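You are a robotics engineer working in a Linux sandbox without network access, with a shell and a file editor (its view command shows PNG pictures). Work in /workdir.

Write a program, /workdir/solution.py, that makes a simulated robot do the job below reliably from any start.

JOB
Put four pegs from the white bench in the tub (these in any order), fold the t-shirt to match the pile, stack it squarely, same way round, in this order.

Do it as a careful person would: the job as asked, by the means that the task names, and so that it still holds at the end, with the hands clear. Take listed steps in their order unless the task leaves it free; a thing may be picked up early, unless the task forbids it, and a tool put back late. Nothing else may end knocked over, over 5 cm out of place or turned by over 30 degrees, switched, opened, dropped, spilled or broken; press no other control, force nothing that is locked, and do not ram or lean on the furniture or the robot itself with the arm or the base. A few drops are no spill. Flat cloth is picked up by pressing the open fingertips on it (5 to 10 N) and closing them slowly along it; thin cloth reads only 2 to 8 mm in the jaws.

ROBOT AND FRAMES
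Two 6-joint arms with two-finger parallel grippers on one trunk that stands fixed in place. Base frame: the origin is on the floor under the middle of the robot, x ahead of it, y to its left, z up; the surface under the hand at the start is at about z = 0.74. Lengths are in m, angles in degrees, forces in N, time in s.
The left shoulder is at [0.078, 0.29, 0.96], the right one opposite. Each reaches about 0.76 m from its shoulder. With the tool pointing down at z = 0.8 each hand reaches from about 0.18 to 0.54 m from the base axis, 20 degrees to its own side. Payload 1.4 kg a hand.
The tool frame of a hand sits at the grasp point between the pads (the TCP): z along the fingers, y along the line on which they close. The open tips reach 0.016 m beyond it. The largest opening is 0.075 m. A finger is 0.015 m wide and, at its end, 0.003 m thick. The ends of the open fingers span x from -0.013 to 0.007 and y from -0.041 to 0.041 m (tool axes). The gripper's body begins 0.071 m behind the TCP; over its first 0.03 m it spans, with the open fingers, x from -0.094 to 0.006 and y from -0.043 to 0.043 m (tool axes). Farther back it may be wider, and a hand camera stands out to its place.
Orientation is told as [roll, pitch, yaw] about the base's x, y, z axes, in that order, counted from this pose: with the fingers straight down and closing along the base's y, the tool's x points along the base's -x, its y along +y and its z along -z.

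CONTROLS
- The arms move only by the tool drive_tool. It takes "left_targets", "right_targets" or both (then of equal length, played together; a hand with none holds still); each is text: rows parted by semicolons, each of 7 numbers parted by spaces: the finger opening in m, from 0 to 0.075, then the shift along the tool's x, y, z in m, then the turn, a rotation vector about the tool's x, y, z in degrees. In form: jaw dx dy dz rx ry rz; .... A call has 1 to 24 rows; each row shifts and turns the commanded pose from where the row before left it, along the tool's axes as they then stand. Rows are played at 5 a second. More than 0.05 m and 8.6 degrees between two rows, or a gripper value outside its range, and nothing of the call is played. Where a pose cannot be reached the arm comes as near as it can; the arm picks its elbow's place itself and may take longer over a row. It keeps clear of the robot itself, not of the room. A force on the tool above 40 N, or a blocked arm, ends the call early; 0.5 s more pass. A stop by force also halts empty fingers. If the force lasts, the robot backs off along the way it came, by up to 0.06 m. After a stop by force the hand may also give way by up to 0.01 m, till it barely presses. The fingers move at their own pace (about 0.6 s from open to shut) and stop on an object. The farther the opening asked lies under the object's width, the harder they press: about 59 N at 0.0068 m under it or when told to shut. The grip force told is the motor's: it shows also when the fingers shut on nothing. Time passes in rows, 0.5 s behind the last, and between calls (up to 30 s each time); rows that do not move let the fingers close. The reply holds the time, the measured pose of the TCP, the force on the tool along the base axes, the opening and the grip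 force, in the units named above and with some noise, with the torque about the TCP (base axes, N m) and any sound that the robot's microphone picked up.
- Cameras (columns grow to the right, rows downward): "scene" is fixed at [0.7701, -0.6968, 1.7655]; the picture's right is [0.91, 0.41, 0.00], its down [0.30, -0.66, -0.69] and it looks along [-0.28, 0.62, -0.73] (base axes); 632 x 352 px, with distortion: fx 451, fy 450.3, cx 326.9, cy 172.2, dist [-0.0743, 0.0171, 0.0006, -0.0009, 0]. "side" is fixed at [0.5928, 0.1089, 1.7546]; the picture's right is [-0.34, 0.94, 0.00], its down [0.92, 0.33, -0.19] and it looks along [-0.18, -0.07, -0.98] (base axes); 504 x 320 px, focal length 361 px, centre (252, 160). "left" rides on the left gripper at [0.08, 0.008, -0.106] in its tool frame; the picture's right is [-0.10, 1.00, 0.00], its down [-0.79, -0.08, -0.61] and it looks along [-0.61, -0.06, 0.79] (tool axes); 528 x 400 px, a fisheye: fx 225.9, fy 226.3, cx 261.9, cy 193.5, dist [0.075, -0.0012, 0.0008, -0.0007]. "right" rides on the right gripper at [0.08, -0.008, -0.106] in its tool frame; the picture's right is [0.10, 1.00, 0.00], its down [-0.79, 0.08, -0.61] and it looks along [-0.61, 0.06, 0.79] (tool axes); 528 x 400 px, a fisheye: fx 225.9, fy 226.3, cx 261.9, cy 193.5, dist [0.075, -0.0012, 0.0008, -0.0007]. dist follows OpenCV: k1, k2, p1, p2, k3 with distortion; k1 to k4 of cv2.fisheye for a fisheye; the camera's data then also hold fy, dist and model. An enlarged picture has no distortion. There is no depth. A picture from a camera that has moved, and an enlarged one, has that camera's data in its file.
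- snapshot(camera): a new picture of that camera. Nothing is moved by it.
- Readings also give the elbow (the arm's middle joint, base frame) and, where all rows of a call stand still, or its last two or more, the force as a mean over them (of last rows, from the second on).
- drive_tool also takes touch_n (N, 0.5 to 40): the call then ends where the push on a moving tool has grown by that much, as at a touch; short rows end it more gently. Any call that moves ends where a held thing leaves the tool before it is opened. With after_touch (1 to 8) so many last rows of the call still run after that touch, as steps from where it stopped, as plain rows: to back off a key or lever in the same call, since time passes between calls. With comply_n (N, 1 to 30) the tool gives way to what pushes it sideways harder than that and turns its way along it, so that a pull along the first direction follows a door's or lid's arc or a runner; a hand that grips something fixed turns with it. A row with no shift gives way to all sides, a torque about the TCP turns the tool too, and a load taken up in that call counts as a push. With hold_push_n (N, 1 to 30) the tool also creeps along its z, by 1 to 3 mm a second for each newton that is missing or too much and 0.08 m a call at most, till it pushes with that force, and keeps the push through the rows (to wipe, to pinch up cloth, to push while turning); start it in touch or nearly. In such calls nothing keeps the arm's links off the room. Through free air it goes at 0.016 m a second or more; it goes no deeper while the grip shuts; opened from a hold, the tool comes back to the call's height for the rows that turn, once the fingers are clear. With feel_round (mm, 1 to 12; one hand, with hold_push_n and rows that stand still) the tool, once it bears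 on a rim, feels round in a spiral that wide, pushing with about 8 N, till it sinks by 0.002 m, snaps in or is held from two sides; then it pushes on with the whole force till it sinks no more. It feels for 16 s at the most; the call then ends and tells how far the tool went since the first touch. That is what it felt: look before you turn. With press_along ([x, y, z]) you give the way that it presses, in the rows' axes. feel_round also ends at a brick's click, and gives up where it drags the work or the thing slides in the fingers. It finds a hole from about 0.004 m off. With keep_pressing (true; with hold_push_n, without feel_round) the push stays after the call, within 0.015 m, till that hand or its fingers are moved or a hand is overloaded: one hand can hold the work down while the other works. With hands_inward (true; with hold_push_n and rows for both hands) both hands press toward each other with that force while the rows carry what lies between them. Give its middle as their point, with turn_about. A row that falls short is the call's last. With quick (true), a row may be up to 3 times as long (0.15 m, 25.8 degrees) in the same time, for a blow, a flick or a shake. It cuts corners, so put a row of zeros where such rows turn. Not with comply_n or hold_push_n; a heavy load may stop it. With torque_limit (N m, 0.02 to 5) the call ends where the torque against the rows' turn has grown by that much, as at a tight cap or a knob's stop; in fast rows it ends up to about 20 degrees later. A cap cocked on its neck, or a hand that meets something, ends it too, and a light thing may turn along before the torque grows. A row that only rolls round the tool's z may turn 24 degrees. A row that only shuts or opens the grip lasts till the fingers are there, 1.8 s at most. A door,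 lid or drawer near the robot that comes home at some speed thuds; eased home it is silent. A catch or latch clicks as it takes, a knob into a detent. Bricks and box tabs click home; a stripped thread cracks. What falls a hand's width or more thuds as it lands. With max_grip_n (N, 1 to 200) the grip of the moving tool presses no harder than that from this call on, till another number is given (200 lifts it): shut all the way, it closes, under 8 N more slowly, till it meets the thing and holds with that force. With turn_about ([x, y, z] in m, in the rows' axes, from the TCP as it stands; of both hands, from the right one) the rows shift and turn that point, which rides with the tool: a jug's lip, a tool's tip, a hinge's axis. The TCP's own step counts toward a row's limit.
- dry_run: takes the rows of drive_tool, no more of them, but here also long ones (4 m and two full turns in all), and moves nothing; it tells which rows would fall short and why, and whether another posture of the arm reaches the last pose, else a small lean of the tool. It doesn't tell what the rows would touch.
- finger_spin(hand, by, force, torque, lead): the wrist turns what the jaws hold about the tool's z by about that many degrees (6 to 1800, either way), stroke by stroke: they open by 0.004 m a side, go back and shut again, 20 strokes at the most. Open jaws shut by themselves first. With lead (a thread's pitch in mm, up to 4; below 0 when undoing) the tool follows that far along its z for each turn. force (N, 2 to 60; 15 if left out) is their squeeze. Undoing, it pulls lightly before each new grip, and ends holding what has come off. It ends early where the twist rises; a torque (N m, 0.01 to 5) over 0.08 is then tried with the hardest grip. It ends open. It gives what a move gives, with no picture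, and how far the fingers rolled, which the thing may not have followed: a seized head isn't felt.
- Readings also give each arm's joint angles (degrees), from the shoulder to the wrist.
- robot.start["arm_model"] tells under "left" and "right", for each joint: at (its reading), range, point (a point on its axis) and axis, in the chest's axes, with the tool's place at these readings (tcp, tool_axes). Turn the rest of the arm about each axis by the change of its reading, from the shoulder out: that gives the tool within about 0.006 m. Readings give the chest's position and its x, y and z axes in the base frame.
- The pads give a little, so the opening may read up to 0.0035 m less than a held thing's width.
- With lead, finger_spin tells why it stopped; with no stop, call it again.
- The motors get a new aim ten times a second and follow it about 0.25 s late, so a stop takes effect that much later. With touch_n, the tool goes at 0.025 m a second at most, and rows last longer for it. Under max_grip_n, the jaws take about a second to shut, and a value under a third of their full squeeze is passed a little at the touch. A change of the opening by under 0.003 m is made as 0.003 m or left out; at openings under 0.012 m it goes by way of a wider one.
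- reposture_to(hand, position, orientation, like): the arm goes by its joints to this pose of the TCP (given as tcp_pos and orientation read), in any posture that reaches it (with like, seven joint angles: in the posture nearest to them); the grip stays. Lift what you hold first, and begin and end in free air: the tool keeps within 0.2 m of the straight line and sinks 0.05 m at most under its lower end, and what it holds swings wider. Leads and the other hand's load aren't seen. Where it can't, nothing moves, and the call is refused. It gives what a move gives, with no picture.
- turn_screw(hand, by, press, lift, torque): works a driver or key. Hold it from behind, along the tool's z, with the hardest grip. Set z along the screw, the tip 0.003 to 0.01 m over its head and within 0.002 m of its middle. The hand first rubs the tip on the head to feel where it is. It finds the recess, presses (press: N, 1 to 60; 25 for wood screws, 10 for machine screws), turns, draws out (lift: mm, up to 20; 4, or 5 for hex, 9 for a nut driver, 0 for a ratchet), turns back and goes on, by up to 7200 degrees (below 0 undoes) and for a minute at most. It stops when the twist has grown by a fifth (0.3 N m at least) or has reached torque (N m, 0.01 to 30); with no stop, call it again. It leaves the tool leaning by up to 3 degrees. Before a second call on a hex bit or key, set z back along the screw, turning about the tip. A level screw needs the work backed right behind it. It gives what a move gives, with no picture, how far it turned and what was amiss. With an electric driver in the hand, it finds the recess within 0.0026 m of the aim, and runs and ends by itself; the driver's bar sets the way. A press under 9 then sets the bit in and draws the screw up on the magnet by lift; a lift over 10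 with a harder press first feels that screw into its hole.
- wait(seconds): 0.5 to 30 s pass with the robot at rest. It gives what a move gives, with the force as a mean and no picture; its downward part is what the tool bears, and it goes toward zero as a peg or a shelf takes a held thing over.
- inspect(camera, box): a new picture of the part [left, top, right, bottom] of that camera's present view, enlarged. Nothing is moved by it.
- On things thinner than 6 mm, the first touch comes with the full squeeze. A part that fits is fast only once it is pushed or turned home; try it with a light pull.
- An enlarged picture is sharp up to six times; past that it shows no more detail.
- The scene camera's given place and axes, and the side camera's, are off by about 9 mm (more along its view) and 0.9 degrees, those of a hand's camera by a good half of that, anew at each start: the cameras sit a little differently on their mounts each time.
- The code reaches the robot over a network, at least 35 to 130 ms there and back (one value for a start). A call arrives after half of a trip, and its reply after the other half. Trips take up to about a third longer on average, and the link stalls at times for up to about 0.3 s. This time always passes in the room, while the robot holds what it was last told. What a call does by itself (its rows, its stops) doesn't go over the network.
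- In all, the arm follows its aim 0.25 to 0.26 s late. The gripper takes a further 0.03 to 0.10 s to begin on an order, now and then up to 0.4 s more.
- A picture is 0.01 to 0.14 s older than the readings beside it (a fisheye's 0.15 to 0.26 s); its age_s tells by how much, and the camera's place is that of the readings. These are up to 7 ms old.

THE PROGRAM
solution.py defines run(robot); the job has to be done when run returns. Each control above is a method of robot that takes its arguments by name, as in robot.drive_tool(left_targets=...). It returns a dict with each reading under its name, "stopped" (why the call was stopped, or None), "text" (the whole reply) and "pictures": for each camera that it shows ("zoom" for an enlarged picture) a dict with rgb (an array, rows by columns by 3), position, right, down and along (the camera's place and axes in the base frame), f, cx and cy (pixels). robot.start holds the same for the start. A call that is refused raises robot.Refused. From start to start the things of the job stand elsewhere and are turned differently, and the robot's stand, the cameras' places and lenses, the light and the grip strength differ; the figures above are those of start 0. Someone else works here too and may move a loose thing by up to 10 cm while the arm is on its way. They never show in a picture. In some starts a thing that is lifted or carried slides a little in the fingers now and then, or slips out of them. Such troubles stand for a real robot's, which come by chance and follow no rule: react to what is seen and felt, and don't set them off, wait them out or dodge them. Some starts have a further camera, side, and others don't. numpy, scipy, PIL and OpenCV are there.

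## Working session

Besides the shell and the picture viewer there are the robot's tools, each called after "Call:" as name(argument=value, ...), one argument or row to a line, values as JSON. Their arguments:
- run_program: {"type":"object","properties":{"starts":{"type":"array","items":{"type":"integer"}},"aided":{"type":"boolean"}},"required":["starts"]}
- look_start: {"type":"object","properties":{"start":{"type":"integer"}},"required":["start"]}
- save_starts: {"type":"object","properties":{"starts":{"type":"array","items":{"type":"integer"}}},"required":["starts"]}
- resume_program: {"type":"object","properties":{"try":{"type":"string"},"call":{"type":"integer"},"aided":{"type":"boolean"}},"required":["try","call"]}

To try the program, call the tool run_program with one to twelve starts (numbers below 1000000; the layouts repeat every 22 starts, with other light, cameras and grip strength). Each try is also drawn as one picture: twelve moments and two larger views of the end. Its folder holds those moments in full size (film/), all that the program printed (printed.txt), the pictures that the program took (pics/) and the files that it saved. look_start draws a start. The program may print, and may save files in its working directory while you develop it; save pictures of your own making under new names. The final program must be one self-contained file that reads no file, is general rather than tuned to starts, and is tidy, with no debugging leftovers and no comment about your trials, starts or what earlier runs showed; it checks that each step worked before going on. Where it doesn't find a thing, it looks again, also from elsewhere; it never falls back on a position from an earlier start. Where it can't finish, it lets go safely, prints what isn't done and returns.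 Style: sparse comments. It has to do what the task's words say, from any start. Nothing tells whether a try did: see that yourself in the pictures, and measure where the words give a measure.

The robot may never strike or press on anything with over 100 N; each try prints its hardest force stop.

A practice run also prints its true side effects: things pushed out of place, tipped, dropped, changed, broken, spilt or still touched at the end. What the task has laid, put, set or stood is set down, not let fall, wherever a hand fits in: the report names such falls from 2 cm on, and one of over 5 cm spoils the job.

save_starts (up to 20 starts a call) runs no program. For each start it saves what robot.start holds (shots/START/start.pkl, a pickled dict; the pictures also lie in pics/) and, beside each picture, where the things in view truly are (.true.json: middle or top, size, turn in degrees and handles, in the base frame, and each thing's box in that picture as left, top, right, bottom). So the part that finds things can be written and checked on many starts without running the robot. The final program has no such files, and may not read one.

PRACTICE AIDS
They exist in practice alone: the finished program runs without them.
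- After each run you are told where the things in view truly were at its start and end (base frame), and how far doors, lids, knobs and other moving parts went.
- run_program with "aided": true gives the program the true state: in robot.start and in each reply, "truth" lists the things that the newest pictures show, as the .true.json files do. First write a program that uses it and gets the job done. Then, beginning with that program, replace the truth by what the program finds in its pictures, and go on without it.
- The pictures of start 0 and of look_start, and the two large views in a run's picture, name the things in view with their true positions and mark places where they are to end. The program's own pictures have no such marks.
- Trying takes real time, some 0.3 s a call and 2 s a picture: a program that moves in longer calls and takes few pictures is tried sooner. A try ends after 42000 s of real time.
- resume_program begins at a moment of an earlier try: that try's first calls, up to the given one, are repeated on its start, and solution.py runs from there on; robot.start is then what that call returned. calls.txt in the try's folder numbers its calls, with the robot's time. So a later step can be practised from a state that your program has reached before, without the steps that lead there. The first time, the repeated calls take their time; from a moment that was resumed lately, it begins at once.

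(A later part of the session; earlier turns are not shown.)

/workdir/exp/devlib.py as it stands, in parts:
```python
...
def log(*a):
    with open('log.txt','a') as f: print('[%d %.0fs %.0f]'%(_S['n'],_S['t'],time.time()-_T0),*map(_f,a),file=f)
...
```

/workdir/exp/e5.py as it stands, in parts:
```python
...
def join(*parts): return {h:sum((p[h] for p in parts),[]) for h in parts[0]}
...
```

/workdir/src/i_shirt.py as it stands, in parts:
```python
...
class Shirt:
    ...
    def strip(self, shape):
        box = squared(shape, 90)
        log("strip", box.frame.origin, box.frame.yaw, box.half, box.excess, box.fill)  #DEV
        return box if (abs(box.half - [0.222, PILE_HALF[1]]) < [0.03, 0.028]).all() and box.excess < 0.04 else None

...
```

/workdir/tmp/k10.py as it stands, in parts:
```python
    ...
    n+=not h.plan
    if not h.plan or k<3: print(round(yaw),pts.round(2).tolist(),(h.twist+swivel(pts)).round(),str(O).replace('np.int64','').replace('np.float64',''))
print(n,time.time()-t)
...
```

Call:
run_program(
  starts=[110,116,117,118,120,123,126,128,129,112,121,130],
)

```text
start 110: the program ran to its end; ended at 460 s after 275 calls; force stops 0; side effects: none; picture: runs/026_start110/film.png
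truly, at the start (base frame, m): peg middle [0.587, 0.206, 0.748], turned 98.0 degrees; peg tub top [0.368, 0.313, 0.744], turned 165.0 degrees; peg middle [0.347, -0.192, 0.748], turned -151.0 degrees; peg middle [0.732, 0.042, 0.748], turned -71.0 degrees; peg middle [0.486, 0.067, 0.748], turned -86.0 degrees; teal t-shirt middle [0.564, -0.202, 0.77], its own corners (two of the hem, then the upper outer ends) [[0.483, -0.195, 0.742], [0.557, -0.232, 0.745], [0.566, -0.288, 0.741], [0.494, -0.123, 0.741]], the middle of its top edge [0.665, -0.209, 0.749], 18% lying open; tub middle [0.368, 0.313, 0.765], turned 165.0 degrees
truly, at the end (base frame, m): peg middle [0.365, 0.326, 0.752], turned -17.0 degrees; peg tub top [0.365, 0.314, 0.744], turned 165.0 degrees; peg middle [0.365, 0.298, 0.768], turned -14.0 degrees; peg middle [0.363, 0.329, 0.768], turned -15.0 degrees; peg middle [0.358, 0.303, 0.752], turned -21.0 degrees; teal t-shirt middle [0.467, -0.605, 0.792], its own corners (two of the hem, then the upper outer ends) [[0.535, -0.582, 0.793], [0.5, -0.665, 0.793], [0.523, -0.579, 0.786], [0.528, -0.656, 0.8]], the middle of its top edge [0.571, -0.663, 0.753], 29% lying open
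The job is done.

start 116: the program ran to its end; ended at 348 s after 210 calls; force stops 0; side effects: none; picture: runs/026_start116/film.png
truly, at the start (base frame, m): peg middle [0.34, 0.488, 0.748], turned -94.0 degrees; peg tub top [0.555, 0.429, 0.744], turned -36.0 degrees; peg middle [0.735, 0.136, 0.748], turned -51.0 degrees; peg middle [0.404, 0.333, 0.748], turned -45.0 degrees; peg middle [0.524, 0.102, 0.748], turned 93.0 degrees; teal t-shirt middle [0.483, -0.054, 0.77], its own corners (two of the hem, then the upper outer ends) [[0.404, -0.041, 0.742], [0.475, -0.084, 0.745], [0.479, -0.14, 0.741], [0.42, 0.03, 0.741]], the middle of its top edge [0.584, -0.07, 0.749], 18% lying open; tub middle [0.555, 0.429, 0.765], turned -36.0 degrees
truly, at the end (base frame, m): peg middle [0.559, 0.445, 0.768], turned -33.0 degrees; peg tub top [0.555, 0.429, 0.744], turned -36.0 degrees; peg middle [0.563, 0.441, 0.752], turned -35.0 degrees; peg middle [0.546, 0.416, 0.752], turned 139.0 degrees; peg middle [0.55, 0.416, 0.768], turned 143.0 degrees; teal t-shirt middle [0.496, 0.011, 0.75], its own corners (two of the hem, then the upper outer ends) [[0.34, -0.058, 0.785], [0.347, 0.177, 0.77], [0.567, 0.161, 0.741], [0.503, -0.159, 0.746]], the middle of its top edge [0.713, -0.023, 0.745], 59% lying open
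Not done: the t-shirt is not folded; the t-shirt does not lie squarely on the pile. Last trouble: it did not come out right.

start 117: the program ran to its end; ended at 403 s after 254 calls; force stops 0; side effects: none; picture: runs/026_start117/film.png
truly, at the start (base frame, m): peg middle [0.218, 0.11, 0.748], turned -68.0 degrees; peg tub top [0.673, 0.189, 0.744], turned -60.0 degrees; peg middle [0.217, -0.155, 0.748], turned 90.0 degrees; peg middle [0.301, 0.161, 0.748], turned 115.0 degrees; peg middle [0.296, -0.003, 0.748], turned -146.0 degrees; teal t-shirt middle [0.432, -0.172, 0.77], its own corners (two of the hem, then the upper outer ends) [[0.353, -0.185, 0.742], [0.433, -0.203, 0.745], [0.456, -0.255, 0.741], [0.345, -0.113, 0.741]], the middle of its top edge [0.532, -0.155, 0.749], 18% lying open; tub middle [0.673, 0.189, 0.765], turned -60.0 degrees
truly, at the end (base frame, m): peg middle [0.684, 0.205, 0.752], turned -68.0 degrees; peg tub top [0.668, 0.191, 0.744], turned -60.0 degrees; peg middle [0.651, 0.182, 0.752], turned 116.0 degrees; peg middle [0.666, 0.195, 0.751], turned 113.0 degrees; peg middle [0.634, 0.174, 0.751], turned 118.0 degrees; teal t-shirt middle [0.402, -0.055, 0.748], its own corners (two of the hem, then the upper outer ends) [[0.365, 0.187, 0.747], [0.438, 0.18, 0.766], [0.398, -0.176, 0.772], [0.418, -0.195, 0.745]], the middle of its top edge [0.413, -0.269, 0.742], 52% lying open
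Not done: the t-shirt is not folded; the t-shirt does not lie squarely on the pile. Last trouble: it did not come out right.

start 118: the program ran to its end; ended at 409 s after 257 calls; force stops 0; side effects: none; picture: runs/026_start118/film.png
truly, at the start (base frame, m): peg middle [0.559, -0.026, 0.748], turned 112.0 degrees; peg tub top [0.648, 0.148, 0.744], turned 43.0 degrees; peg middle [0.484, 0.315, 0.748], turned 109.0 degrees; peg middle [0.33, 0.358, 0.748], turned 61.0 degrees; peg middle [0.457, 0.124, 0.748], turned -149.0 degrees; teal t-shirt middle [0.424, -0.178, 0.77], its own corners (two of the hem, then the upper outer ends) [[0.348, -0.206, 0.742], [0.431, -0.208, 0.745], [0.463, -0.255, 0.741], [0.327, -0.137, 0.741]], the middle of its top edge [0.519, -0.142, 0.749], 18% lying open; tub middle [0.648, 0.148, 0.765], turned 43.0 degrees
truly, at the end (base frame, m): peg middle [0.629, 0.169, 0.752], turned -151.0 degrees; peg tub top [0.632, 0.156, 0.744], turned 30.0 degrees; peg middle [0.642, 0.145, 0.752], turned 30.0 degrees; peg middle [0.634, 0.169, 0.768], turned -149.0 degrees; peg middle [0.652, 0.146, 0.768], turned -162.0 degrees; teal t-shirt middle [0.443, 0.001, 0.763], its own corners (two of the hem, then the upper outer ends) [[0.5, 0.023, 0.755], [0.425, -0.134, 0.758], [0.403, -0.08, 0.754], [0.477, -0.009, 0.771]], the middle of its top edge [0.491, -0.035, 0.765], 23% lying open
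Not done: the t-shirt is not folded; the t-shirt does not lie squarely on the pile. Last trouble: it did not come out right.

start 120: the program ran to its end; ended at 451 s after 250 calls; force stops 0; side effects: none; picture: runs/026_start120/film.png
truly, at the start (base frame, m): peg middle [0.477, 0.222, 0.748], turned 11.0 degrees; peg tub top [0.41, 0.351, 0.744], turned -150.0 degrees; peg middle [0.573, 0.183, 0.748], turned -109.0 degrees; peg middle [0.485, 0.025, 0.748], turned -48.0 degrees; peg middle [0.683, 0.162, 0.748], turned 150.0 degrees; teal t-shirt middle [0.347, -0.211, 0.77], its own corners (two of the hem, then the upper outer ends) [[0.271, -0.238, 0.742], [0.354, -0.241, 0.745], [0.385, -0.289, 0.741], [0.251, -0.168, 0.741]], the middle of its top edge [0.442, -0.176, 0.749], 17% lying open; tub middle [0.41, 0.351, 0.765], turned -150.0 degrees
truly, at the end (base frame, m): peg middle [0.408, 0.355, 0.752], turned 20.0 degrees; peg tub top [0.412, 0.348, 0.744], turned -150.0 degrees; peg middle [0.425, 0.335, 0.752], turned 31.0 degrees; peg middle [0.39, 0.379, 0.751], turned 35.0 degrees; peg middle [0.427, 0.332, 0.768], turned -152.0 degrees; teal t-shirt middle [0.456, -0.537, 0.793], its own corners (two of the hem, then the upper outer ends) [[0.497, -0.436, 0.792], [0.555, -0.519, 0.79], [0.435, -0.537, 0.786], [0.487, -0.496, 0.796]], the middle of its top edge [0.565, -0.488, 0.783], 28% lying open
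Not done: the t-shirt does not lie squarely on the pile. Last trouble: the fingers did not get hold of the cloth.

start 123: the program ran to its end; ended at 489 s after 354 calls; force stops 0; side effects: none; picture: runs/026_start123/film.png
truly, at the start (base frame, m): peg middle [0.217, -0.088, 0.748], turned -52.0 degrees; peg tub top [0.477, 0.257, 0.744], turned 16.0 degrees; peg middle [0.431, 0.082, 0.748], turned -149.0 degrees; peg middle [0.177, 0.208, 0.748], turned 81.0 degrees; peg middle [0.694, 0.365, 0.748], turned 64.0 degrees; teal t-shirt middle [0.424, -0.174, 0.77], its own corners (two of the hem, then the upper outer ends) [[0.347, -0.154, 0.742], [0.413, -0.203, 0.745], [0.412, -0.26, 0.741], [0.369, -0.085, 0.741]], the middle of its top edge [0.523, -0.2, 0.749], 18% lying open; tub middle [0.477, 0.257, 0.765], turned 16.0 degrees
truly, at the end (base frame, m): peg middle [0.47, 0.268, 0.752], turned 19.0 degrees; peg tub top [0.474, 0.256, 0.744], turned 19.0 degrees; peg middle [0.468, 0.267, 0.768], turned 17.0 degrees; peg middle [0.48, 0.241, 0.752], turned -157.0 degrees; peg middle [0.174, 0.207, 0.748], turned 74.0 degrees; teal t-shirt middle [0.408, 0.001, 0.746], its own corners (two of the hem, then the upper outer ends) [[0.623, -0.179, 0.751], [0.635, 0.152, 0.749], [0.287, 0.252, 0.775], [0.325, -0.253, 0.741]], the middle of its top edge [0.394, 0.011, 0.746], 72% lying open
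Not done: only 3 pegs are known to be in the tub; the t-shirt is not folded; the t-shirt does not lie squarely on the pile. Last trouble: a movement was stopped (out of reach).

start 126: the program ran to its end; ended at 383 s after 237 calls; force stops 0; side effects: none; picture: runs/026_start126/film.png
truly, at the start (base frame, m): peg middle [0.349, 0.434, 0.748], turned -25.0 degrees; peg tub top [0.57, 0.369, 0.744], turned -135.0 degrees; peg middle [0.734, 0.293, 0.748], turned 153.0 degrees; peg middle [0.551, 0.055, 0.748], turned 107.0 degrees; peg middle [0.362, 0.166, 0.748], turned -164.0 degrees; teal t-shirt middle [0.378, -0.127, 0.77], its own corners (two of the hem, then the upper outer ends) [[0.301, -0.151, 0.742], [0.383, -0.157, 0.745], [0.413, -0.206, 0.741], [0.283, -0.081, 0.741]], the middle of its top edge [0.474, -0.095, 0.749], 18% lying open; tub middle [0.57, 0.369, 0.765], turned -135.0 degrees
truly, at the end (base frame, m): peg middle [0.559, 0.377, 0.752], turned 38.0 degrees; peg tub top [0.567, 0.373, 0.744], turned -135.0 degrees; peg middle [0.578, 0.361, 0.752], turned -137.0 degrees; peg middle [0.558, 0.384, 0.768], turned -135.0 degrees; peg middle [0.597, 0.349, 0.751], turned -138.0 degrees; teal t-shirt middle [0.423, 0.131, 0.754], its own corners (two of the hem, then the upper outer ends) [[0.29, -0.098, 0.751], [0.521, 0.123, 0.764], [0.49, 0.154, 0.75], [0.534, 0.002, 0.742]], the middle of its top edge [0.517, 0.254, 0.742], 36% lying open
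Not done: the t-shirt is not folded; the t-shirt does not lie squarely on the pile. Last trouble: it did not come out right.

start 128: the program ran to its end; ended at 411 s after 268 calls; force stops 0; side effects: none; picture: runs/026_start128/film.png
truly, at the start (base frame, m): peg middle [0.225, -0.057, 0.748], turned -178.0 degrees; peg tub top [0.689, 0.124, 0.744], turned 4.0 degrees; peg middle [0.766, 0.264, 0.748], turned 48.0 degrees; peg middle [0.361, -0.018, 0.748], turned -85.0 degrees; peg middle [0.226, 0.306, 0.748], turned 168.0 degrees; teal t-shirt middle [0.349, -0.214, 0.77], its own corners (two of the hem, then the upper outer ends) [[0.269, -0.225, 0.742], [0.349, -0.245, 0.745], [0.37, -0.298, 0.741], [0.264, -0.153, 0.741]], the middle of its top edge [0.45, -0.199, 0.749], 18% lying open; tub middle [0.689, 0.124, 0.765], turned 4.0 degrees
truly, at the end (base frame, m): peg middle [0.683, 0.127, 0.751], turned -174.0 degrees; peg tub top [0.687, 0.13, 0.744], turned 3.0 degrees; peg middle [0.676, 0.15, 0.752], turned 5.0 degrees; peg middle [0.692, 0.114, 0.768], turned 6.0 degrees; teal t-shirt middle [0.401, -0.458, 0.792], its own corners (two of the hem, then the upper outer ends) [[0.461, -0.409, 0.788], [0.519, -0.535, 0.783], [0.409, -0.46, 0.786], [0.466, -0.458, 0.789]], the middle of its top edge [0.521, -0.441, 0.771], 31% lying open
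The job is done.

start 129: the program ran to its end; ended at 411 s after 256 calls; force stops 0; side effects: none; picture: runs/026_start129/film.png
truly, at the start (base frame, m): peg middle [0.611, 0.079, 0.748], turned -13.0 degrees; peg tub top [0.715, 0.204, 0.744], turned -143.0 degrees; peg middle [0.408, 0.047, 0.748], turned 100.0 degrees; peg middle [0.348, 0.377, 0.748], turned -35.0 degrees; peg middle [0.461, 0.39, 0.748], turned 56.0 degrees; teal t-shirt middle [0.431, -0.195, 0.77], its own corners (two of the hem, then the upper outer ends) [[0.352, -0.183, 0.742], [0.423, -0.225, 0.745], [0.429, -0.282, 0.741], [0.367, -0.113, 0.741]], the middle of its top edge [0.532, -0.209, 0.749], 18% lying open; folded teal t-shirt middle [0.488, -0.511, 0.771], turned -84.0 degrees; folded teal t-shirt middle [0.49, -0.515, 0.75], turned -86.0 degrees
truly, at the end (base frame, m): peg middle [0.685, 0.221, 0.752], turned -157.0 degrees; peg tub top [0.7, 0.208, 0.744], turned -155.0 degrees; peg middle [0.698, 0.192, 0.752], turned 25.0 degrees; peg middle [0.695, 0.222, 0.766], turned 28.0 degrees; peg middle [0.696, 0.188, 0.768], turned 23.0 degrees; teal t-shirt middle [0.404, -0.061, 0.748], its own corners (two of the hem, then the upper outer ends) [[0.367, 0.182, 0.747], [0.437, 0.168, 0.772], [0.408, -0.184, 0.775], [0.445, -0.193, 0.748]], the middle of its top edge [0.403, -0.273, 0.742], 51% lying open
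Not done: the t-shirt is not folded; the t-shirt does not lie squarely on the pile. Last trouble: the fingers did not get hold of the cloth.

start 112: the program ran to its end; ended at 441 s after 249 calls; force stops 0; side effects: none; picture: runs/026_start112/film.png
truly, at the start (base frame, m): peg middle [0.536, 0.021, 0.748], turned 152.0 degrees; peg tub top [0.727, 0.207, 0.744], turned 121.0 degrees; peg middle [0.421, 0.201, 0.748], turned 70.0 degrees; peg middle [0.357, 0.325, 0.748], turned -177.0 degrees; peg middle [0.547, 0.141, 0.748], turned -103.0 degrees; teal t-shirt middle [0.482, -0.175, 0.77], its own corners (two of the hem, then the upper outer ends) [[0.401, -0.179, 0.742], [0.479, -0.206, 0.745], [0.495, -0.261, 0.741], [0.403, -0.106, 0.741]], the middle of its top edge [0.584, -0.17, 0.749], 18% lying open
truly, at the end (base frame, m): peg middle [0.74, 0.216, 0.752], turned 121.0 degrees; peg tub top [0.723, 0.209, 0.744], turned 120.0 degrees; peg middle [0.711, 0.198, 0.752], turned 121.0 degrees; peg middle [0.731, 0.222, 0.768], turned -75.0 degrees; peg middle [0.712, 0.199, 0.768], turned 120.0 degrees; teal t-shirt middle [0.511, -0.425, 0.785], its own corners (two of the hem, then the upper outer ends) [[0.583, -0.337, 0.783], [0.613, -0.496, 0.789], [0.521, -0.409, 0.786], [0.569, -0.382, 0.79]], the middle of its top edge [0.639, -0.42, 0.783], 27% lying open
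Not done: the t-shirt does not lie squarely on the pile. Last trouble: the fingers did not get hold of the cloth.

start 121: the program ran to its end; ended at 416 s after 261 calls; force stops 0; side effects: none; picture: runs/026_start121/film.png
truly, at the start (base frame, m): peg middle [0.244, 0.296, 0.748], turned 150.0 degrees; peg tub top [0.685, 0.222, 0.744], turned 113.0 degrees; peg middle [0.375, 0.005, 0.748], turned 139.0 degrees; peg middle [0.563, 0.009, 0.748], turned 5.0 degrees; peg middle [0.373, 0.093, 0.748], turned -137.0 degrees; teal t-shirt middle [0.349, -0.216, 0.77], its own corners (two of the hem, then the upper outer ends) [[0.269, -0.226, 0.742], [0.349, -0.247, 0.745], [0.37, -0.3, 0.741], [0.264, -0.154, 0.741]], the middle of its top edge [0.45, -0.202, 0.749], 18% lying open; tub middle [0.685, 0.222, 0.765], turned 113.0 degrees
truly, at the end (base frame, m): peg middle [0.694, 0.22, 0.752], turned 109.0 degrees; peg tub top [0.685, 0.22, 0.744], turned 114.0 degrees; peg middle [0.666, 0.214, 0.752], turned -65.0 degrees; peg middle [0.698, 0.223, 0.768], turned 114.0 degrees; peg middle [0.668, 0.21, 0.768], turned -65.0 degrees; teal t-shirt middle [0.489, -0.623, 0.792], its own corners (two of the hem, then the upper outer ends) [[0.576, -0.579, 0.787], [0.568, -0.658, 0.79], [0.508, -0.61, 0.787], [0.543, -0.643, 0.804]], the middle of its top edge [0.605, -0.649, 0.76], 28% lying open
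The job is done.

start 130: the program ran to its end; ended at 530 s after 325 calls; force stops 0; side effects: none; picture: runs/026_start130/film.png
truly, at the start (base frame, m): peg middle [0.286, -0.035, 0.748], turned -14.0 degrees; peg tub top [0.733, 0.008, 0.744], turned -92.0 degrees; peg middle [0.536, 0.352, 0.748], turned 126.0 degrees; peg middle [0.661, 0.174, 0.748], turned -14.0 degrees; peg middle [0.337, 0.288, 0.748], turned -132.0 degrees; teal t-shirt middle [0.441, -0.168, 0.77], its own corners (two of the hem, then the upper outer ends) [[0.36, -0.163, 0.742], [0.435, -0.198, 0.745], [0.446, -0.254, 0.741], [0.369, -0.091, 0.741]], the middle of its top edge [0.542, -0.172, 0.749], 18% lying open
truly, at the end (base frame, m): peg middle [0.721, 0.006, 0.752], turned 89.0 degrees; peg tub top [0.732, 0.011, 0.744], turned -93.0 degrees; peg middle [0.748, 0.014, 0.752], turned -98.0 degrees; peg middle [0.696, 0.013, 0.751], turned -92.0 degrees; peg middle [0.748, 0.004, 0.768], turned 88.0 degrees; teal t-shirt middle [0.509, -0.452, 0.792], its own corners (two of the hem, then the upper outer ends) [[0.555, -0.387, 0.789], [0.595, -0.449, 0.791], [0.513, -0.46, 0.786], [0.576, -0.431, 0.787]], the middle of its top edge [0.633, -0.422, 0.778], 30% lying open
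Not done: the t-shirt does not lie squarely on the pile. Last trouble: the fingers missed the peg.
```

```bash
cd /workdir; cat > sq.py <<'E'
import sys,glob,re
for d in sorted(glob.glob('runs/%s_*'%sys.argv[1])):
    out=[];cur=None
    for l in open(d+'/log.txt'):
        t=l.split('] ',1)[-1]
        if t.startswith('STEP S'): out.append({'one':'far','strip':'half','packet':'K','loose':'?'}[t.split()[2]])
        elif t.startswith('choice') and 'None' not in t: out[-1]=('' if out[-1]=='?' else '!')+t.split()[1]
        elif t.startswith('FAIL') and out: out[-1]+='(x)' if 'get hold' in t else '(F:%s)'%t[5:30].strip()
        elif t.startswith('start over'): out[-1]+='(over)'
    print(d.split('start')[-1],l.split(']')[0][1:],' '.join(out))
E
python3 sq.py 026; for s in 110 120 128 112 121 130 118 126 116; do echo == $s; grep -E "\] (pile|packet|lies|tugs|tow|strip)|start over" runs/026_start$s/log.txt | sed 's/array//g; s/np.float64//g' | cut -c1-170| grep -v "tow None"; done
```

```text
110 275 459s 9355 any any sleeves hem side crease !crease !crease far half K K K K
112 249 440s 9776 any crease !crease !crease !crease far half K K K K K(x) K K(x) K(x)
116 210 348s 7698 any any sleeves hem side crease far half K(over) any any
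117 254 402s 8297 any any any any any hem side crease !crease !crease !crease far
118 257 408s 8440 any any sleeves hem side crease far half K K K K(over)
120 250 450s 9772 any(F:a movement was stopped (s) any(x) any any any side crease far half K K K(x) K K
121 261 416s 8461 any any any sleeves hem side crease far half(F:the hands cannot reach th) any crease far half K K
123 354 489s 7598 any any side crease !crease !crease far half K(over) any any any
126 237 383s 8033 any any any hem side crease far half K(over) any any
128 268 410s 6431 any sleeves hem side crease far half K K(F:the right hand cannot dra) K(F:the right hand cannot dra) K(F:the right hand cannot dra) K
129 256 410s 8354 any any sleeves any any sleeves hem side(x) side crease !crease far half(x)
130 325 529s 9840 any any any sleeves hem side crease far half K K K K K K
== 110
[221 351s 7084] strip [ 0.405 -0.039] 90.0 [0.235 0.099] 0.0072 0.9718
[230 379s 7998] pile [ 0.449 -0.592] -15.661 [ 0.47  -0.592] -15.661 [0.114 0.103]
[232 383s 8009] packet [0.405 0.115] 94.0 [0.119 0.104] 0.0151 0.9459 [[([-0.005, -0.003]), -2.7629]] [([-0.113, -0.1  ]), ([-0.101,  0.107])]
[232 383s 8009] tugs [[0.2214, ([-0.084, -0.071]), ([-0.702,  0.139])], [0.3865, ([-0.072,  0.078]), ([-0.579, -0.071])]]
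[232 383s 8009] tow 0.6558 [-0.084 -0.071] [[-0.1593, 0.6076], [-0.0933, -0.0783]] -105.1535
[242 412s 8767] lies 1 [ 0.014 -0.004] -4.0485 0.0217 [-0.121 -0.108] [0.146 0.11 ]
[242 412s 8767] tugs [[0.0121, ([-0.084, -0.071]), ([ 0.004, -0.014])], [0.0027, ([-0.072,  0.078]), ([-0.02 , -0.003])]]
[242 412s 8767] tow 0.0054 [-0.072  0.078] [[-0.0519, 0.0792], [-0.0716, 0.078]] 4.8659
[251 427s 9015] lies 1 [ 0.009 -0.003] 0.8185 0.0106 [-0.122 -0.108] [0.14  0.109]
[251 427s 9015] tugs [[0.0062, ([-0.084, -0.071]), ([-0.004, -0.001])], [0.0042, ([-0.072,  0.078]), ([-0.005,  0.008])]]
[251 427s 9015] tow 0.0038 [-0.072  0.078] [[-0.0636, 0.0736], [-0.0686, 0.081]] -0.4566
[260 441s 9281] lies 1 [ 0.008 -0.001] 2.0014 0.0115 [-0.121 -0.108] [0.139 0.11 ]
== 120
[185 305s 6419] strip [ 0.417 -0.042] 91.0 [0.228 0.101] 0.0142 0.9719
[194 329s 7161] pile [ 0.489 -0.547] 31.9315 [ 0.487 -0.551] 30.9315 [0.116 0.102]
[196 333s 7175] packet [0.412 0.1  ] 92.0 [0.124 0.109] 0.0069 0.962 [[([-0.033, -0.003]), -2.2383]] [([-0.119, -0.108]), ([-0.114,  0.109])]
[196 333s 7176] tugs [[0.0424, ([-0.09 , -0.079]), ([-0.684,  0.033])], [0.3952, ([-0.085,  0.08 ]), ([-0.579, -0.007])]]
[196 333s 7176] tow 0.4353 [-0.09  -0.079] [[0.2963, 0.4789], [-0.0993, -0.0874]] -56.5654
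[205 361s 8192] lies 1 [-0.015  0.01 ] 6.8414 0.0286 [-0.14  -0.104] [0.118 0.139]
[205 361s 8192] tugs [[0.0189, ([-0.09 , -0.079]), ([-0.011,  0.019])], [0.0152, ([-0.085,  0.08 ]), ([0.02 , 0.013])]]
[205 361s 8192] tow 0.0012 [-0.085  0.08 ] [[-0.1097, 0.08], [-0.0914, 0.0955]] -7.1737
[214 382s 8606] lies 1 [-0.015  0.013] 5.5431 0.0252 [-0.133 -0.102] [0.115 0.14 ]
[214 382s 8606] tugs [[0.0187, ([-0.09 , -0.079]), ([-0.01 ,  0.014])], [0.0165, ([-0.085,  0.08 ]), ([0.014, 0.006])]]
[214 382s 8606] tow 0.0012 [-0.085  0.08 ] [[-0.1073, 0.0849], [-0.0944, 0.0925]] -4.2978
[224 398s 8839] lies 1 [-0.017  0.018] 6.6934 0.0323 [-0.134 -0.101] [0.114 0.141]
[224 398s 8839] tugs [[0.0242, ([-0.086, -0.075]), ([-0.015,  0.017])], [0.0225, ([-0.081,  0.076]), ([0.017, 0.011])]]
[224 398s 8839] tow 0.0012 [-0.081  0.076] [[-0.1062, 0.0841], [-0.0902, 0.0973]] -6.2574
[233 418s 9260] lies 1 [-0.014  0.018] 3.7817 0.0263 [-0.131 -0.098] [0.114 0.14 ]
[233 418s 9260] tugs [[0.0204, ([-0.09 , -0.079]), ([-0.009,  0.006])], [0.0196, ([-0.085,  0.08 ]), ([0.011, 0.005])]]
[233 418s 9260] tow 0.0012 [-0.085  0.08 ] [[-0.1048, 0.093], [-0.0944, 0.0985]] -3.339
== 128
[212 320s 4905] strip [ 0.404 -0.044] 92.0 [0.233 0.1  ] 0.0091 0.9774
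[221 344s 5609] pile [ 0.382 -0.48 ] 14.8327 [ 0.39  -0.488] 12.8327 [0.113 0.101]
[223 347s 5620] packet [0.406 0.094] 94.0 [0.109 0.116] 0.0082 0.9691 [[([-0.01 ,  0.018]), -4.0226]] [([-0.106, -0.098]), ([-0.102,  0.112])]
[223 347s 5620] tugs [[0.0695, ([-0.077, -0.069]), ([-0.602,  0.157])], [0.4141, ([-0.073,  0.083]), ([-0.47 ,  0.083])]]
[223 347s 5620] tow 0.2491 [-0.077 -0.069] [[0.2006, 0.4781], [-0.0857, -0.0766]] -76.6623
[232 366s 6259] lies 1 [-0.002  0.001] -0.4357 0.0031 [-0.112 -0.116] [0.134 0.128]
[232 366s 6260] tugs []
[239 374s 6290] lies 1 [-0.001  0.001] -0.343 0.0021 [-0.112 -0.116] [0.135 0.128]
[239 374s 6290] tugs []
[246 382s 6318] lies 1 [-0.003  0.001] -0.3511 0.0032 [-0.112 -0.116] [0.135 0.129]
[246 382s 6319] tugs []
[253 390s 6348] lies 1 [-0.003  0.001] -0.2819 0.0031 [-0.112 -0.117] [0.134 0.128]
== 112
[156 248s 4717] strip [ 0.408 -0.026] 89.0 [0.227 0.104] 0.01 0.9708
[165 277s 5647] pile [ 0.535 -0.454] 19.4649 [ 0.54  -0.465] 17.4649 [0.116 0.102]
[167 280s 5659] packet [0.414 0.111] 89.0 [0.113 0.109] 0.0057 0.9646 [[([-0.025,  0.027]), -8.827]] [([-0.109, -0.106]), ([-0.101,  0.104])]
[167 280s 5659] tugs [[0.1011, ([-0.08 , -0.077]), ([-0.595, -0.04 ])], [0.4085, ([-0.072,  0.075]), ([-0.493, -0.101])]]
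[167 280s 5659] tow 0.5648 [-0.08  -0.077] [[0.1007, 0.4882], [-0.0883, -0.0856]] -67.0308
[176 299s 6291] lies 1 [-0.016  0.014] 9.0437 0.0339 [-0.131 -0.101] [0.124 0.143]
[176 299s 6291] tugs [[0.0242, ([-0.08 , -0.077]), ([-0.018,  0.025])], [0.0219, ([-0.072,  0.075]), ([0.024, 0.016])]]
[176 299s 6291] tow 0.0009 [-0.072  0.075] [[-0.0985, 0.0766], [-0.0777, 0.0958]] -8.7625
[185 323s 7266] lies 1 [-0.012  0.023] 7.2004 0.0387 [-0.124 -0.097] [0.122 0.143]
[185 323s 7266] tugs [[0.0241, ([-0.08 , -0.077]), ([-0.021,  0.013])], [0.0281, ([-0.072,  0.075]), ([0.02 , 0.011])]]
[185 323s 7266] tow 0.1237 [-0.08  -0.077] [[-0.0816, -0.0636], [-0.1037, -0.0533]] -7.1721
[194 338s 7668] lies 1 [-0.02   0.026] 3.7978 0.0338 [-0.132 -0.098] [0.122 0.141]
[194 338s 7668] tugs [[0.0272, ([-0.08 , -0.077]), ([-0.012,  0.007])], [0.0272, ([-0.072,  0.075]), ([0.01 , 0.002])]]
[194 338s 7668] tow 0.0882 [-0.08  -0.077] [[-0.0945, -0.0566], [-0.1067, -0.0503]] -4.0495
[203 362s 8439] lies 1 [-0.024  0.03 ] 2.0132 0.0337 [-0.135 -0.098] [0.12  0.139]
[203 362s 8439] tugs [[0.0293, ([-0.08 , -0.077]), ([-0.006,  0.   ])], [0.0275, ([-0.072,  0.075]), ([ 0.008, -0.   ])]]
[203 362s 8439] tow 0.0009 [-0.072  0.075] [[-0.0981, 0.1018], [-0.0897, 0.1018]] -1.8588
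[212 376s 8606] lies 1 [-0.016  0.029] 5.3849 0.0409 [-0.124 -0.105] [0.128 0.135]
[212 376s 8606] tugs [[0.0278, ([-0.075, -0.073]), ([-0.018,  0.006])], [0.033, ([-0.067,  0.071]), ([0.014, 0.006])]]
[212 376s 8606] tow 0.095 [-0.075 -0.073] [[-0.084, -0.0504], [-0.1025, -0.046]] -5.1358
[221 400s 9154] lies 1 [-0.022  0.032] 1.3784 0.0345 [-0.132 -0.105] [0.127 0.134]
[221 400s 9154] tugs [[0.0288, ([-0.08 , -0.077]), ([-0.007, -0.003])], [0.03, ([-0.072,  0.075]), ([ 0.006, -0.   ])]]
[221 400s 9154] tow 0.0602 [-0.08  -0.077] [[-0.1001, -0.0475], [-0.1067, -0.0503]] -0.849
[231 414s 9466] lies 1 [-0.021  0.036] -2.2743 0.041 [-0.128 -0.101] [0.132 0.137]
[231 414s 9466] tugs [[0.0272, ([-0.075, -0.073]), ([-0.003, -0.012])], [0.0311, ([-0.067,  0.071]), ([-0.003, -0.009])]]
[231 414s 9466] tow 0.0426 [-0.075 -0.073] [[-0.099, -0.0338], [-0.1025, -0.046]] 2.0559
== 121
[194 300s 5682] strip [ 0.404 -0.05 ] 89.0 [0.235 0.099] 0.0105 0.9697
[225 355s 7345] strip [ 0.412 -0.053] 89.0 [0.233 0.099] 0.0144 0.9816
[234 373s 7822] pile [ 0.473 -0.619] 0.7229 [ 0.477 -0.62 ] -1.2771 [0.118 0.102]
[236 377s 7835] packet [0.414 0.088] 94.0 [0.115 0.108] 0.0041 0.9644 [[([-0.015,  0.004]), -2.0311]] [([-0.109, -0.103]), ([-0.102,  0.105])]
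[236 377s 7835] tugs [[0.151, ([-0.08 , -0.074]), ([-0.729,  0.12 ])], [0.4094, ([-0.073,  0.076]), ([-0.588, -0.05 ])]]
[236 377s 7835] tow 0.6515 [-0.08  -0.074] [[0.0022, 0.6334], [-0.0888, -0.082]] -90.7706
[246 397s 8391] lies 1 [ 0.007 -0.005] -1.8909 0.0103 [-0.121 -0.114] [0.136 0.11 ]
== 130
[242 368s 6588] strip [ 0.396 -0.048] 91.0 [0.234 0.099] 0.012 0.9735
[251 396s 7487] pile [ 0.497 -0.476] 18.1306 [ 0.504 -0.485] 16.1306 [0.116 0.101]
[253 400s 7499] packet [0.395 0.087] 93.0 [0.115 0.108] 0.0074 0.9765 [[([-0.016,  0.006]), -4.8673]] [([-0.105, -0.105]), ([-0.107,  0.102])]
[253 400s 7500] tugs [[0.0935, ([-0.076, -0.076]), ([-0.601,  0.021])], [0.4076, ([-0.078,  0.073]), ([-0.482, -0.037])]]
[253 400s 7500] tow 0.3396 [-0.076 -0.076] [[0.1117, 0.4896], [-0.084, -0.0846]] -72.3647
[262 417s 8057] lies 1 [-0.011  0.006] 5.805 0.0225 [-0.127 -0.107] [0.127 0.14 ]
[262 417s 8057] tugs [[0.0152, ([-0.076, -0.076]), ([-0.01 ,  0.017])], [0.0094, ([-0.078,  0.073]), ([0.016, 0.01 ])]]
[262 417s 8057] tow 0.0008 [-0.078  0.073] [[-0.0962, 0.071], [-0.081, 0.0821]] -5.6908
[271 432s 8385] lies 1 [-0.01   0.006] 5.175 0.0204 [-0.12  -0.107] [0.127 0.139]
[271 432s 8385] tugs [[0.0141, ([-0.076, -0.076]), ([-0.008,  0.013])], [0.0091, ([-0.078,  0.073]), ([0.015, 0.009])]]
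[271 432s 8385] tow 0.0008 [-0.078  0.073] [[-0.0947, 0.072], [-0.081, 0.0821]] -5.1548
[280 447s 8662] lies 1 [-0.01   0.008] 4.5074 0.0182 [-0.117 -0.105] [0.127 0.139]
[280 447s 8662] tugs [[0.0134, ([-0.076, -0.076]), ([-0.008,  0.011])], [0.0098, ([-0.078,  0.073]), ([0.013, 0.007])]]
[280 447s 8662] tow 0.0008 [-0.078  0.073] [[-0.093, 0.0744], [-0.081, 0.0821]] -4.2604
[289 466s 9036] lies 1 [-0.01   0.009] 4.6395 0.0187 [-0.117 -0.104] [0.127 0.139]
[289 466s 9037] tugs [[0.0145, ([-0.076, -0.076]), ([-0.008,  0.01 ])], [0.0107, ([-0.078,  0.073]), ([0.013, 0.006])]]
[289 466s 9037] tow 0.0008 [-0.078  0.073] [[-0.0935, 0.0752], [-0.081, 0.0821]] -4.1558
[298 486s 9416] lies 1 [-0.01   0.009] 4.171 0.0179 [-0.116 -0.103] [0.126 0.138]
[298 486s 9417] tugs [[0.0142, ([-0.076, -0.076]), ([-0.007,  0.009])], [0.0103, ([-0.078,  0.073]), ([0.012, 0.005])]]
[298 486s 9417] tow 0.0008 [-0.078  0.073] [[-0.0929, 0.0763], [-0.081, 0.0821]] -3.7888
== 118
[200 298s 5578] strip [ 0.417 -0.05 ] 90.0 [0.233 0.102] 0.0108 0.9733
[210 323s 6300] pile [ 0.365 -0.627] -28.3921 [ 0.362 -0.638] -33.3921 [0.116 0.104]
[212 327s 6314] packet [0.417 0.09 ] 89.0 [0.127 0.11 ] 0.0035 0.9586 [[([-0.031,  0.008]), -3.5919]] [([-0.12 , -0.109]), ([-0.116,  0.109])]
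[212 327s 6314] tugs [[0.2545, ([-0.091, -0.08 ]), ([-0.697,  0.233])], [0.3889, ([-0.087,  0.08 ]), ([-0.569, -0.016])]]
[212 327s 6314] tow 0.3876 [-0.091 -0.08 ] [[-0.2381, 0.6039], [-0.1004, -0.0876]] -117.8831
[222 348s 7027] lies 1 [ 0.01  -0.019] -8.7396 0.0385 [-0.131 -0.148] [0.133 0.102]
[222 348s 7027] tugs [[0.0262, ([-0.091, -0.08 ]), ([ 0.022, -0.016])], [0.012, ([-0.087,  0.08 ]), ([-0.034, -0.01 ])]]
[222 348s 7027] tow 0.0036 [-0.087  0.08 ] [[-0.0642, 0.073], [-0.0993, 0.0681]] 8.7845
[231 362s 7447] lies 1 [-0.001 -0.012] 2.7991 0.0181 [-0.131 -0.147] [0.128 0.1  ]
[231 362s 7447] tugs [[0.0066, ([-0.091, -0.08 ]), ([-0.002,  0.011])], [0.0054, ([-0.087,  0.08 ]), ([0.003, 0.014])]]
[231 362s 7447] tow 0.0031 [-0.087  0.08 ] [[-0.0921, 0.0634], [-0.0903, 0.0771]] -3.472
[240 377s 7829] lies 1 [-0.002 -0.01 ] 2.3669 0.015 [-0.131 -0.147] [0.128 0.102]
[241 381s 7973] start over
== 126
[187 296s 5785] strip [ 0.421 -0.055] 91.0 [0.221 0.107] 0.0138 0.9583
[197 315s 6300] pile [ 0.394 -0.526] 9.0111 [ 0.39  -0.535] 9.0111 [0.115 0.102]
[199 319s 6313] packet [0.419 0.072] 92.0 [0.121 0.117] 0.0054 0.9246 [[([-0.024,  0.005]), -3.416]] [([-0.111, -0.117]), ([-0.111,  0.112])]
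[199 319s 6313] start over
== 116
[174 273s 5439] strip [ 0.41  -0.017] 90.0 [0.233 0.103] 0.0092 0.9702
[183 301s 6404] pile [ 0.436 -0.449] 14.0301 [ 0.442 -0.453] 12.0301 [0.117 0.104]
[185 305s 6416] packet [0.408 0.122] 94.0 [0.117 0.111] 0.0054 0.9621 [[([-0.004,  0.006]), -9.0346]] [([-0.118, -0.105]), ([-0.102,  0.115])]
[185 305s 6416] start over
```

```bash
cd /workdir; cat sv.py; python3 sv.py runs/026_start{110,120,128,112,121,130} cols=7 "only=('packet','lies')"
```

```text
# sv.py <dirs>: overhead views of the stacking
exec(open('/workdir/show.py').read().split("if __name__")[0])
K=dict(cols=4,res=.0008,only=None);K.update({a.split('=')[0]:eval(a.split('=')[1]) for a in sys.argv[1:] if '=' in a});ims=[];L=[];n=int(.36/K['res'])-1
for d in [a for a in sys.argv[1:] if '=' not in a]:
    for s in steps(d):
        if s['label'] not in(K['only'] or('tow','lies')): continue
        views=[(s['sights'][-1],s['pile'][0],.795)] if s['label']=='lies' else [(s['sights'][-2],s['pile'][0],.771),(s['sights'][-1],s['lines'][-2].mean(0),.752)] if len(s['sights'])>5 else []
        for v,c,z in views: ims.append(top(dict(s,sights=[v]),(c[0]-.18,c[0]+.18,c[1]-.18,c[1]+.18),K['res'],z,v.name)[:n,:n]);L.append(d.split('start')[-1]+' '+s['label'])
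mont(ims,K['cols'],'/workdir/v/a.png',L)Traceback (most recent call last):
  File "/workdir/sv.py", line 7, in <module>
    views=[(s['sights'][-1],s['pile'][0],.795)] if s['label']=='lies' else [(s['sights'][-2],s['pile'][0],.771),(s['sights'][-1],s['lines'][-2].mean(0),.752)] if len(s['sights'])>5 else []
                                                                                                                                 ~~~~~~~~~~^^^^
IndexError: list index out of range
```

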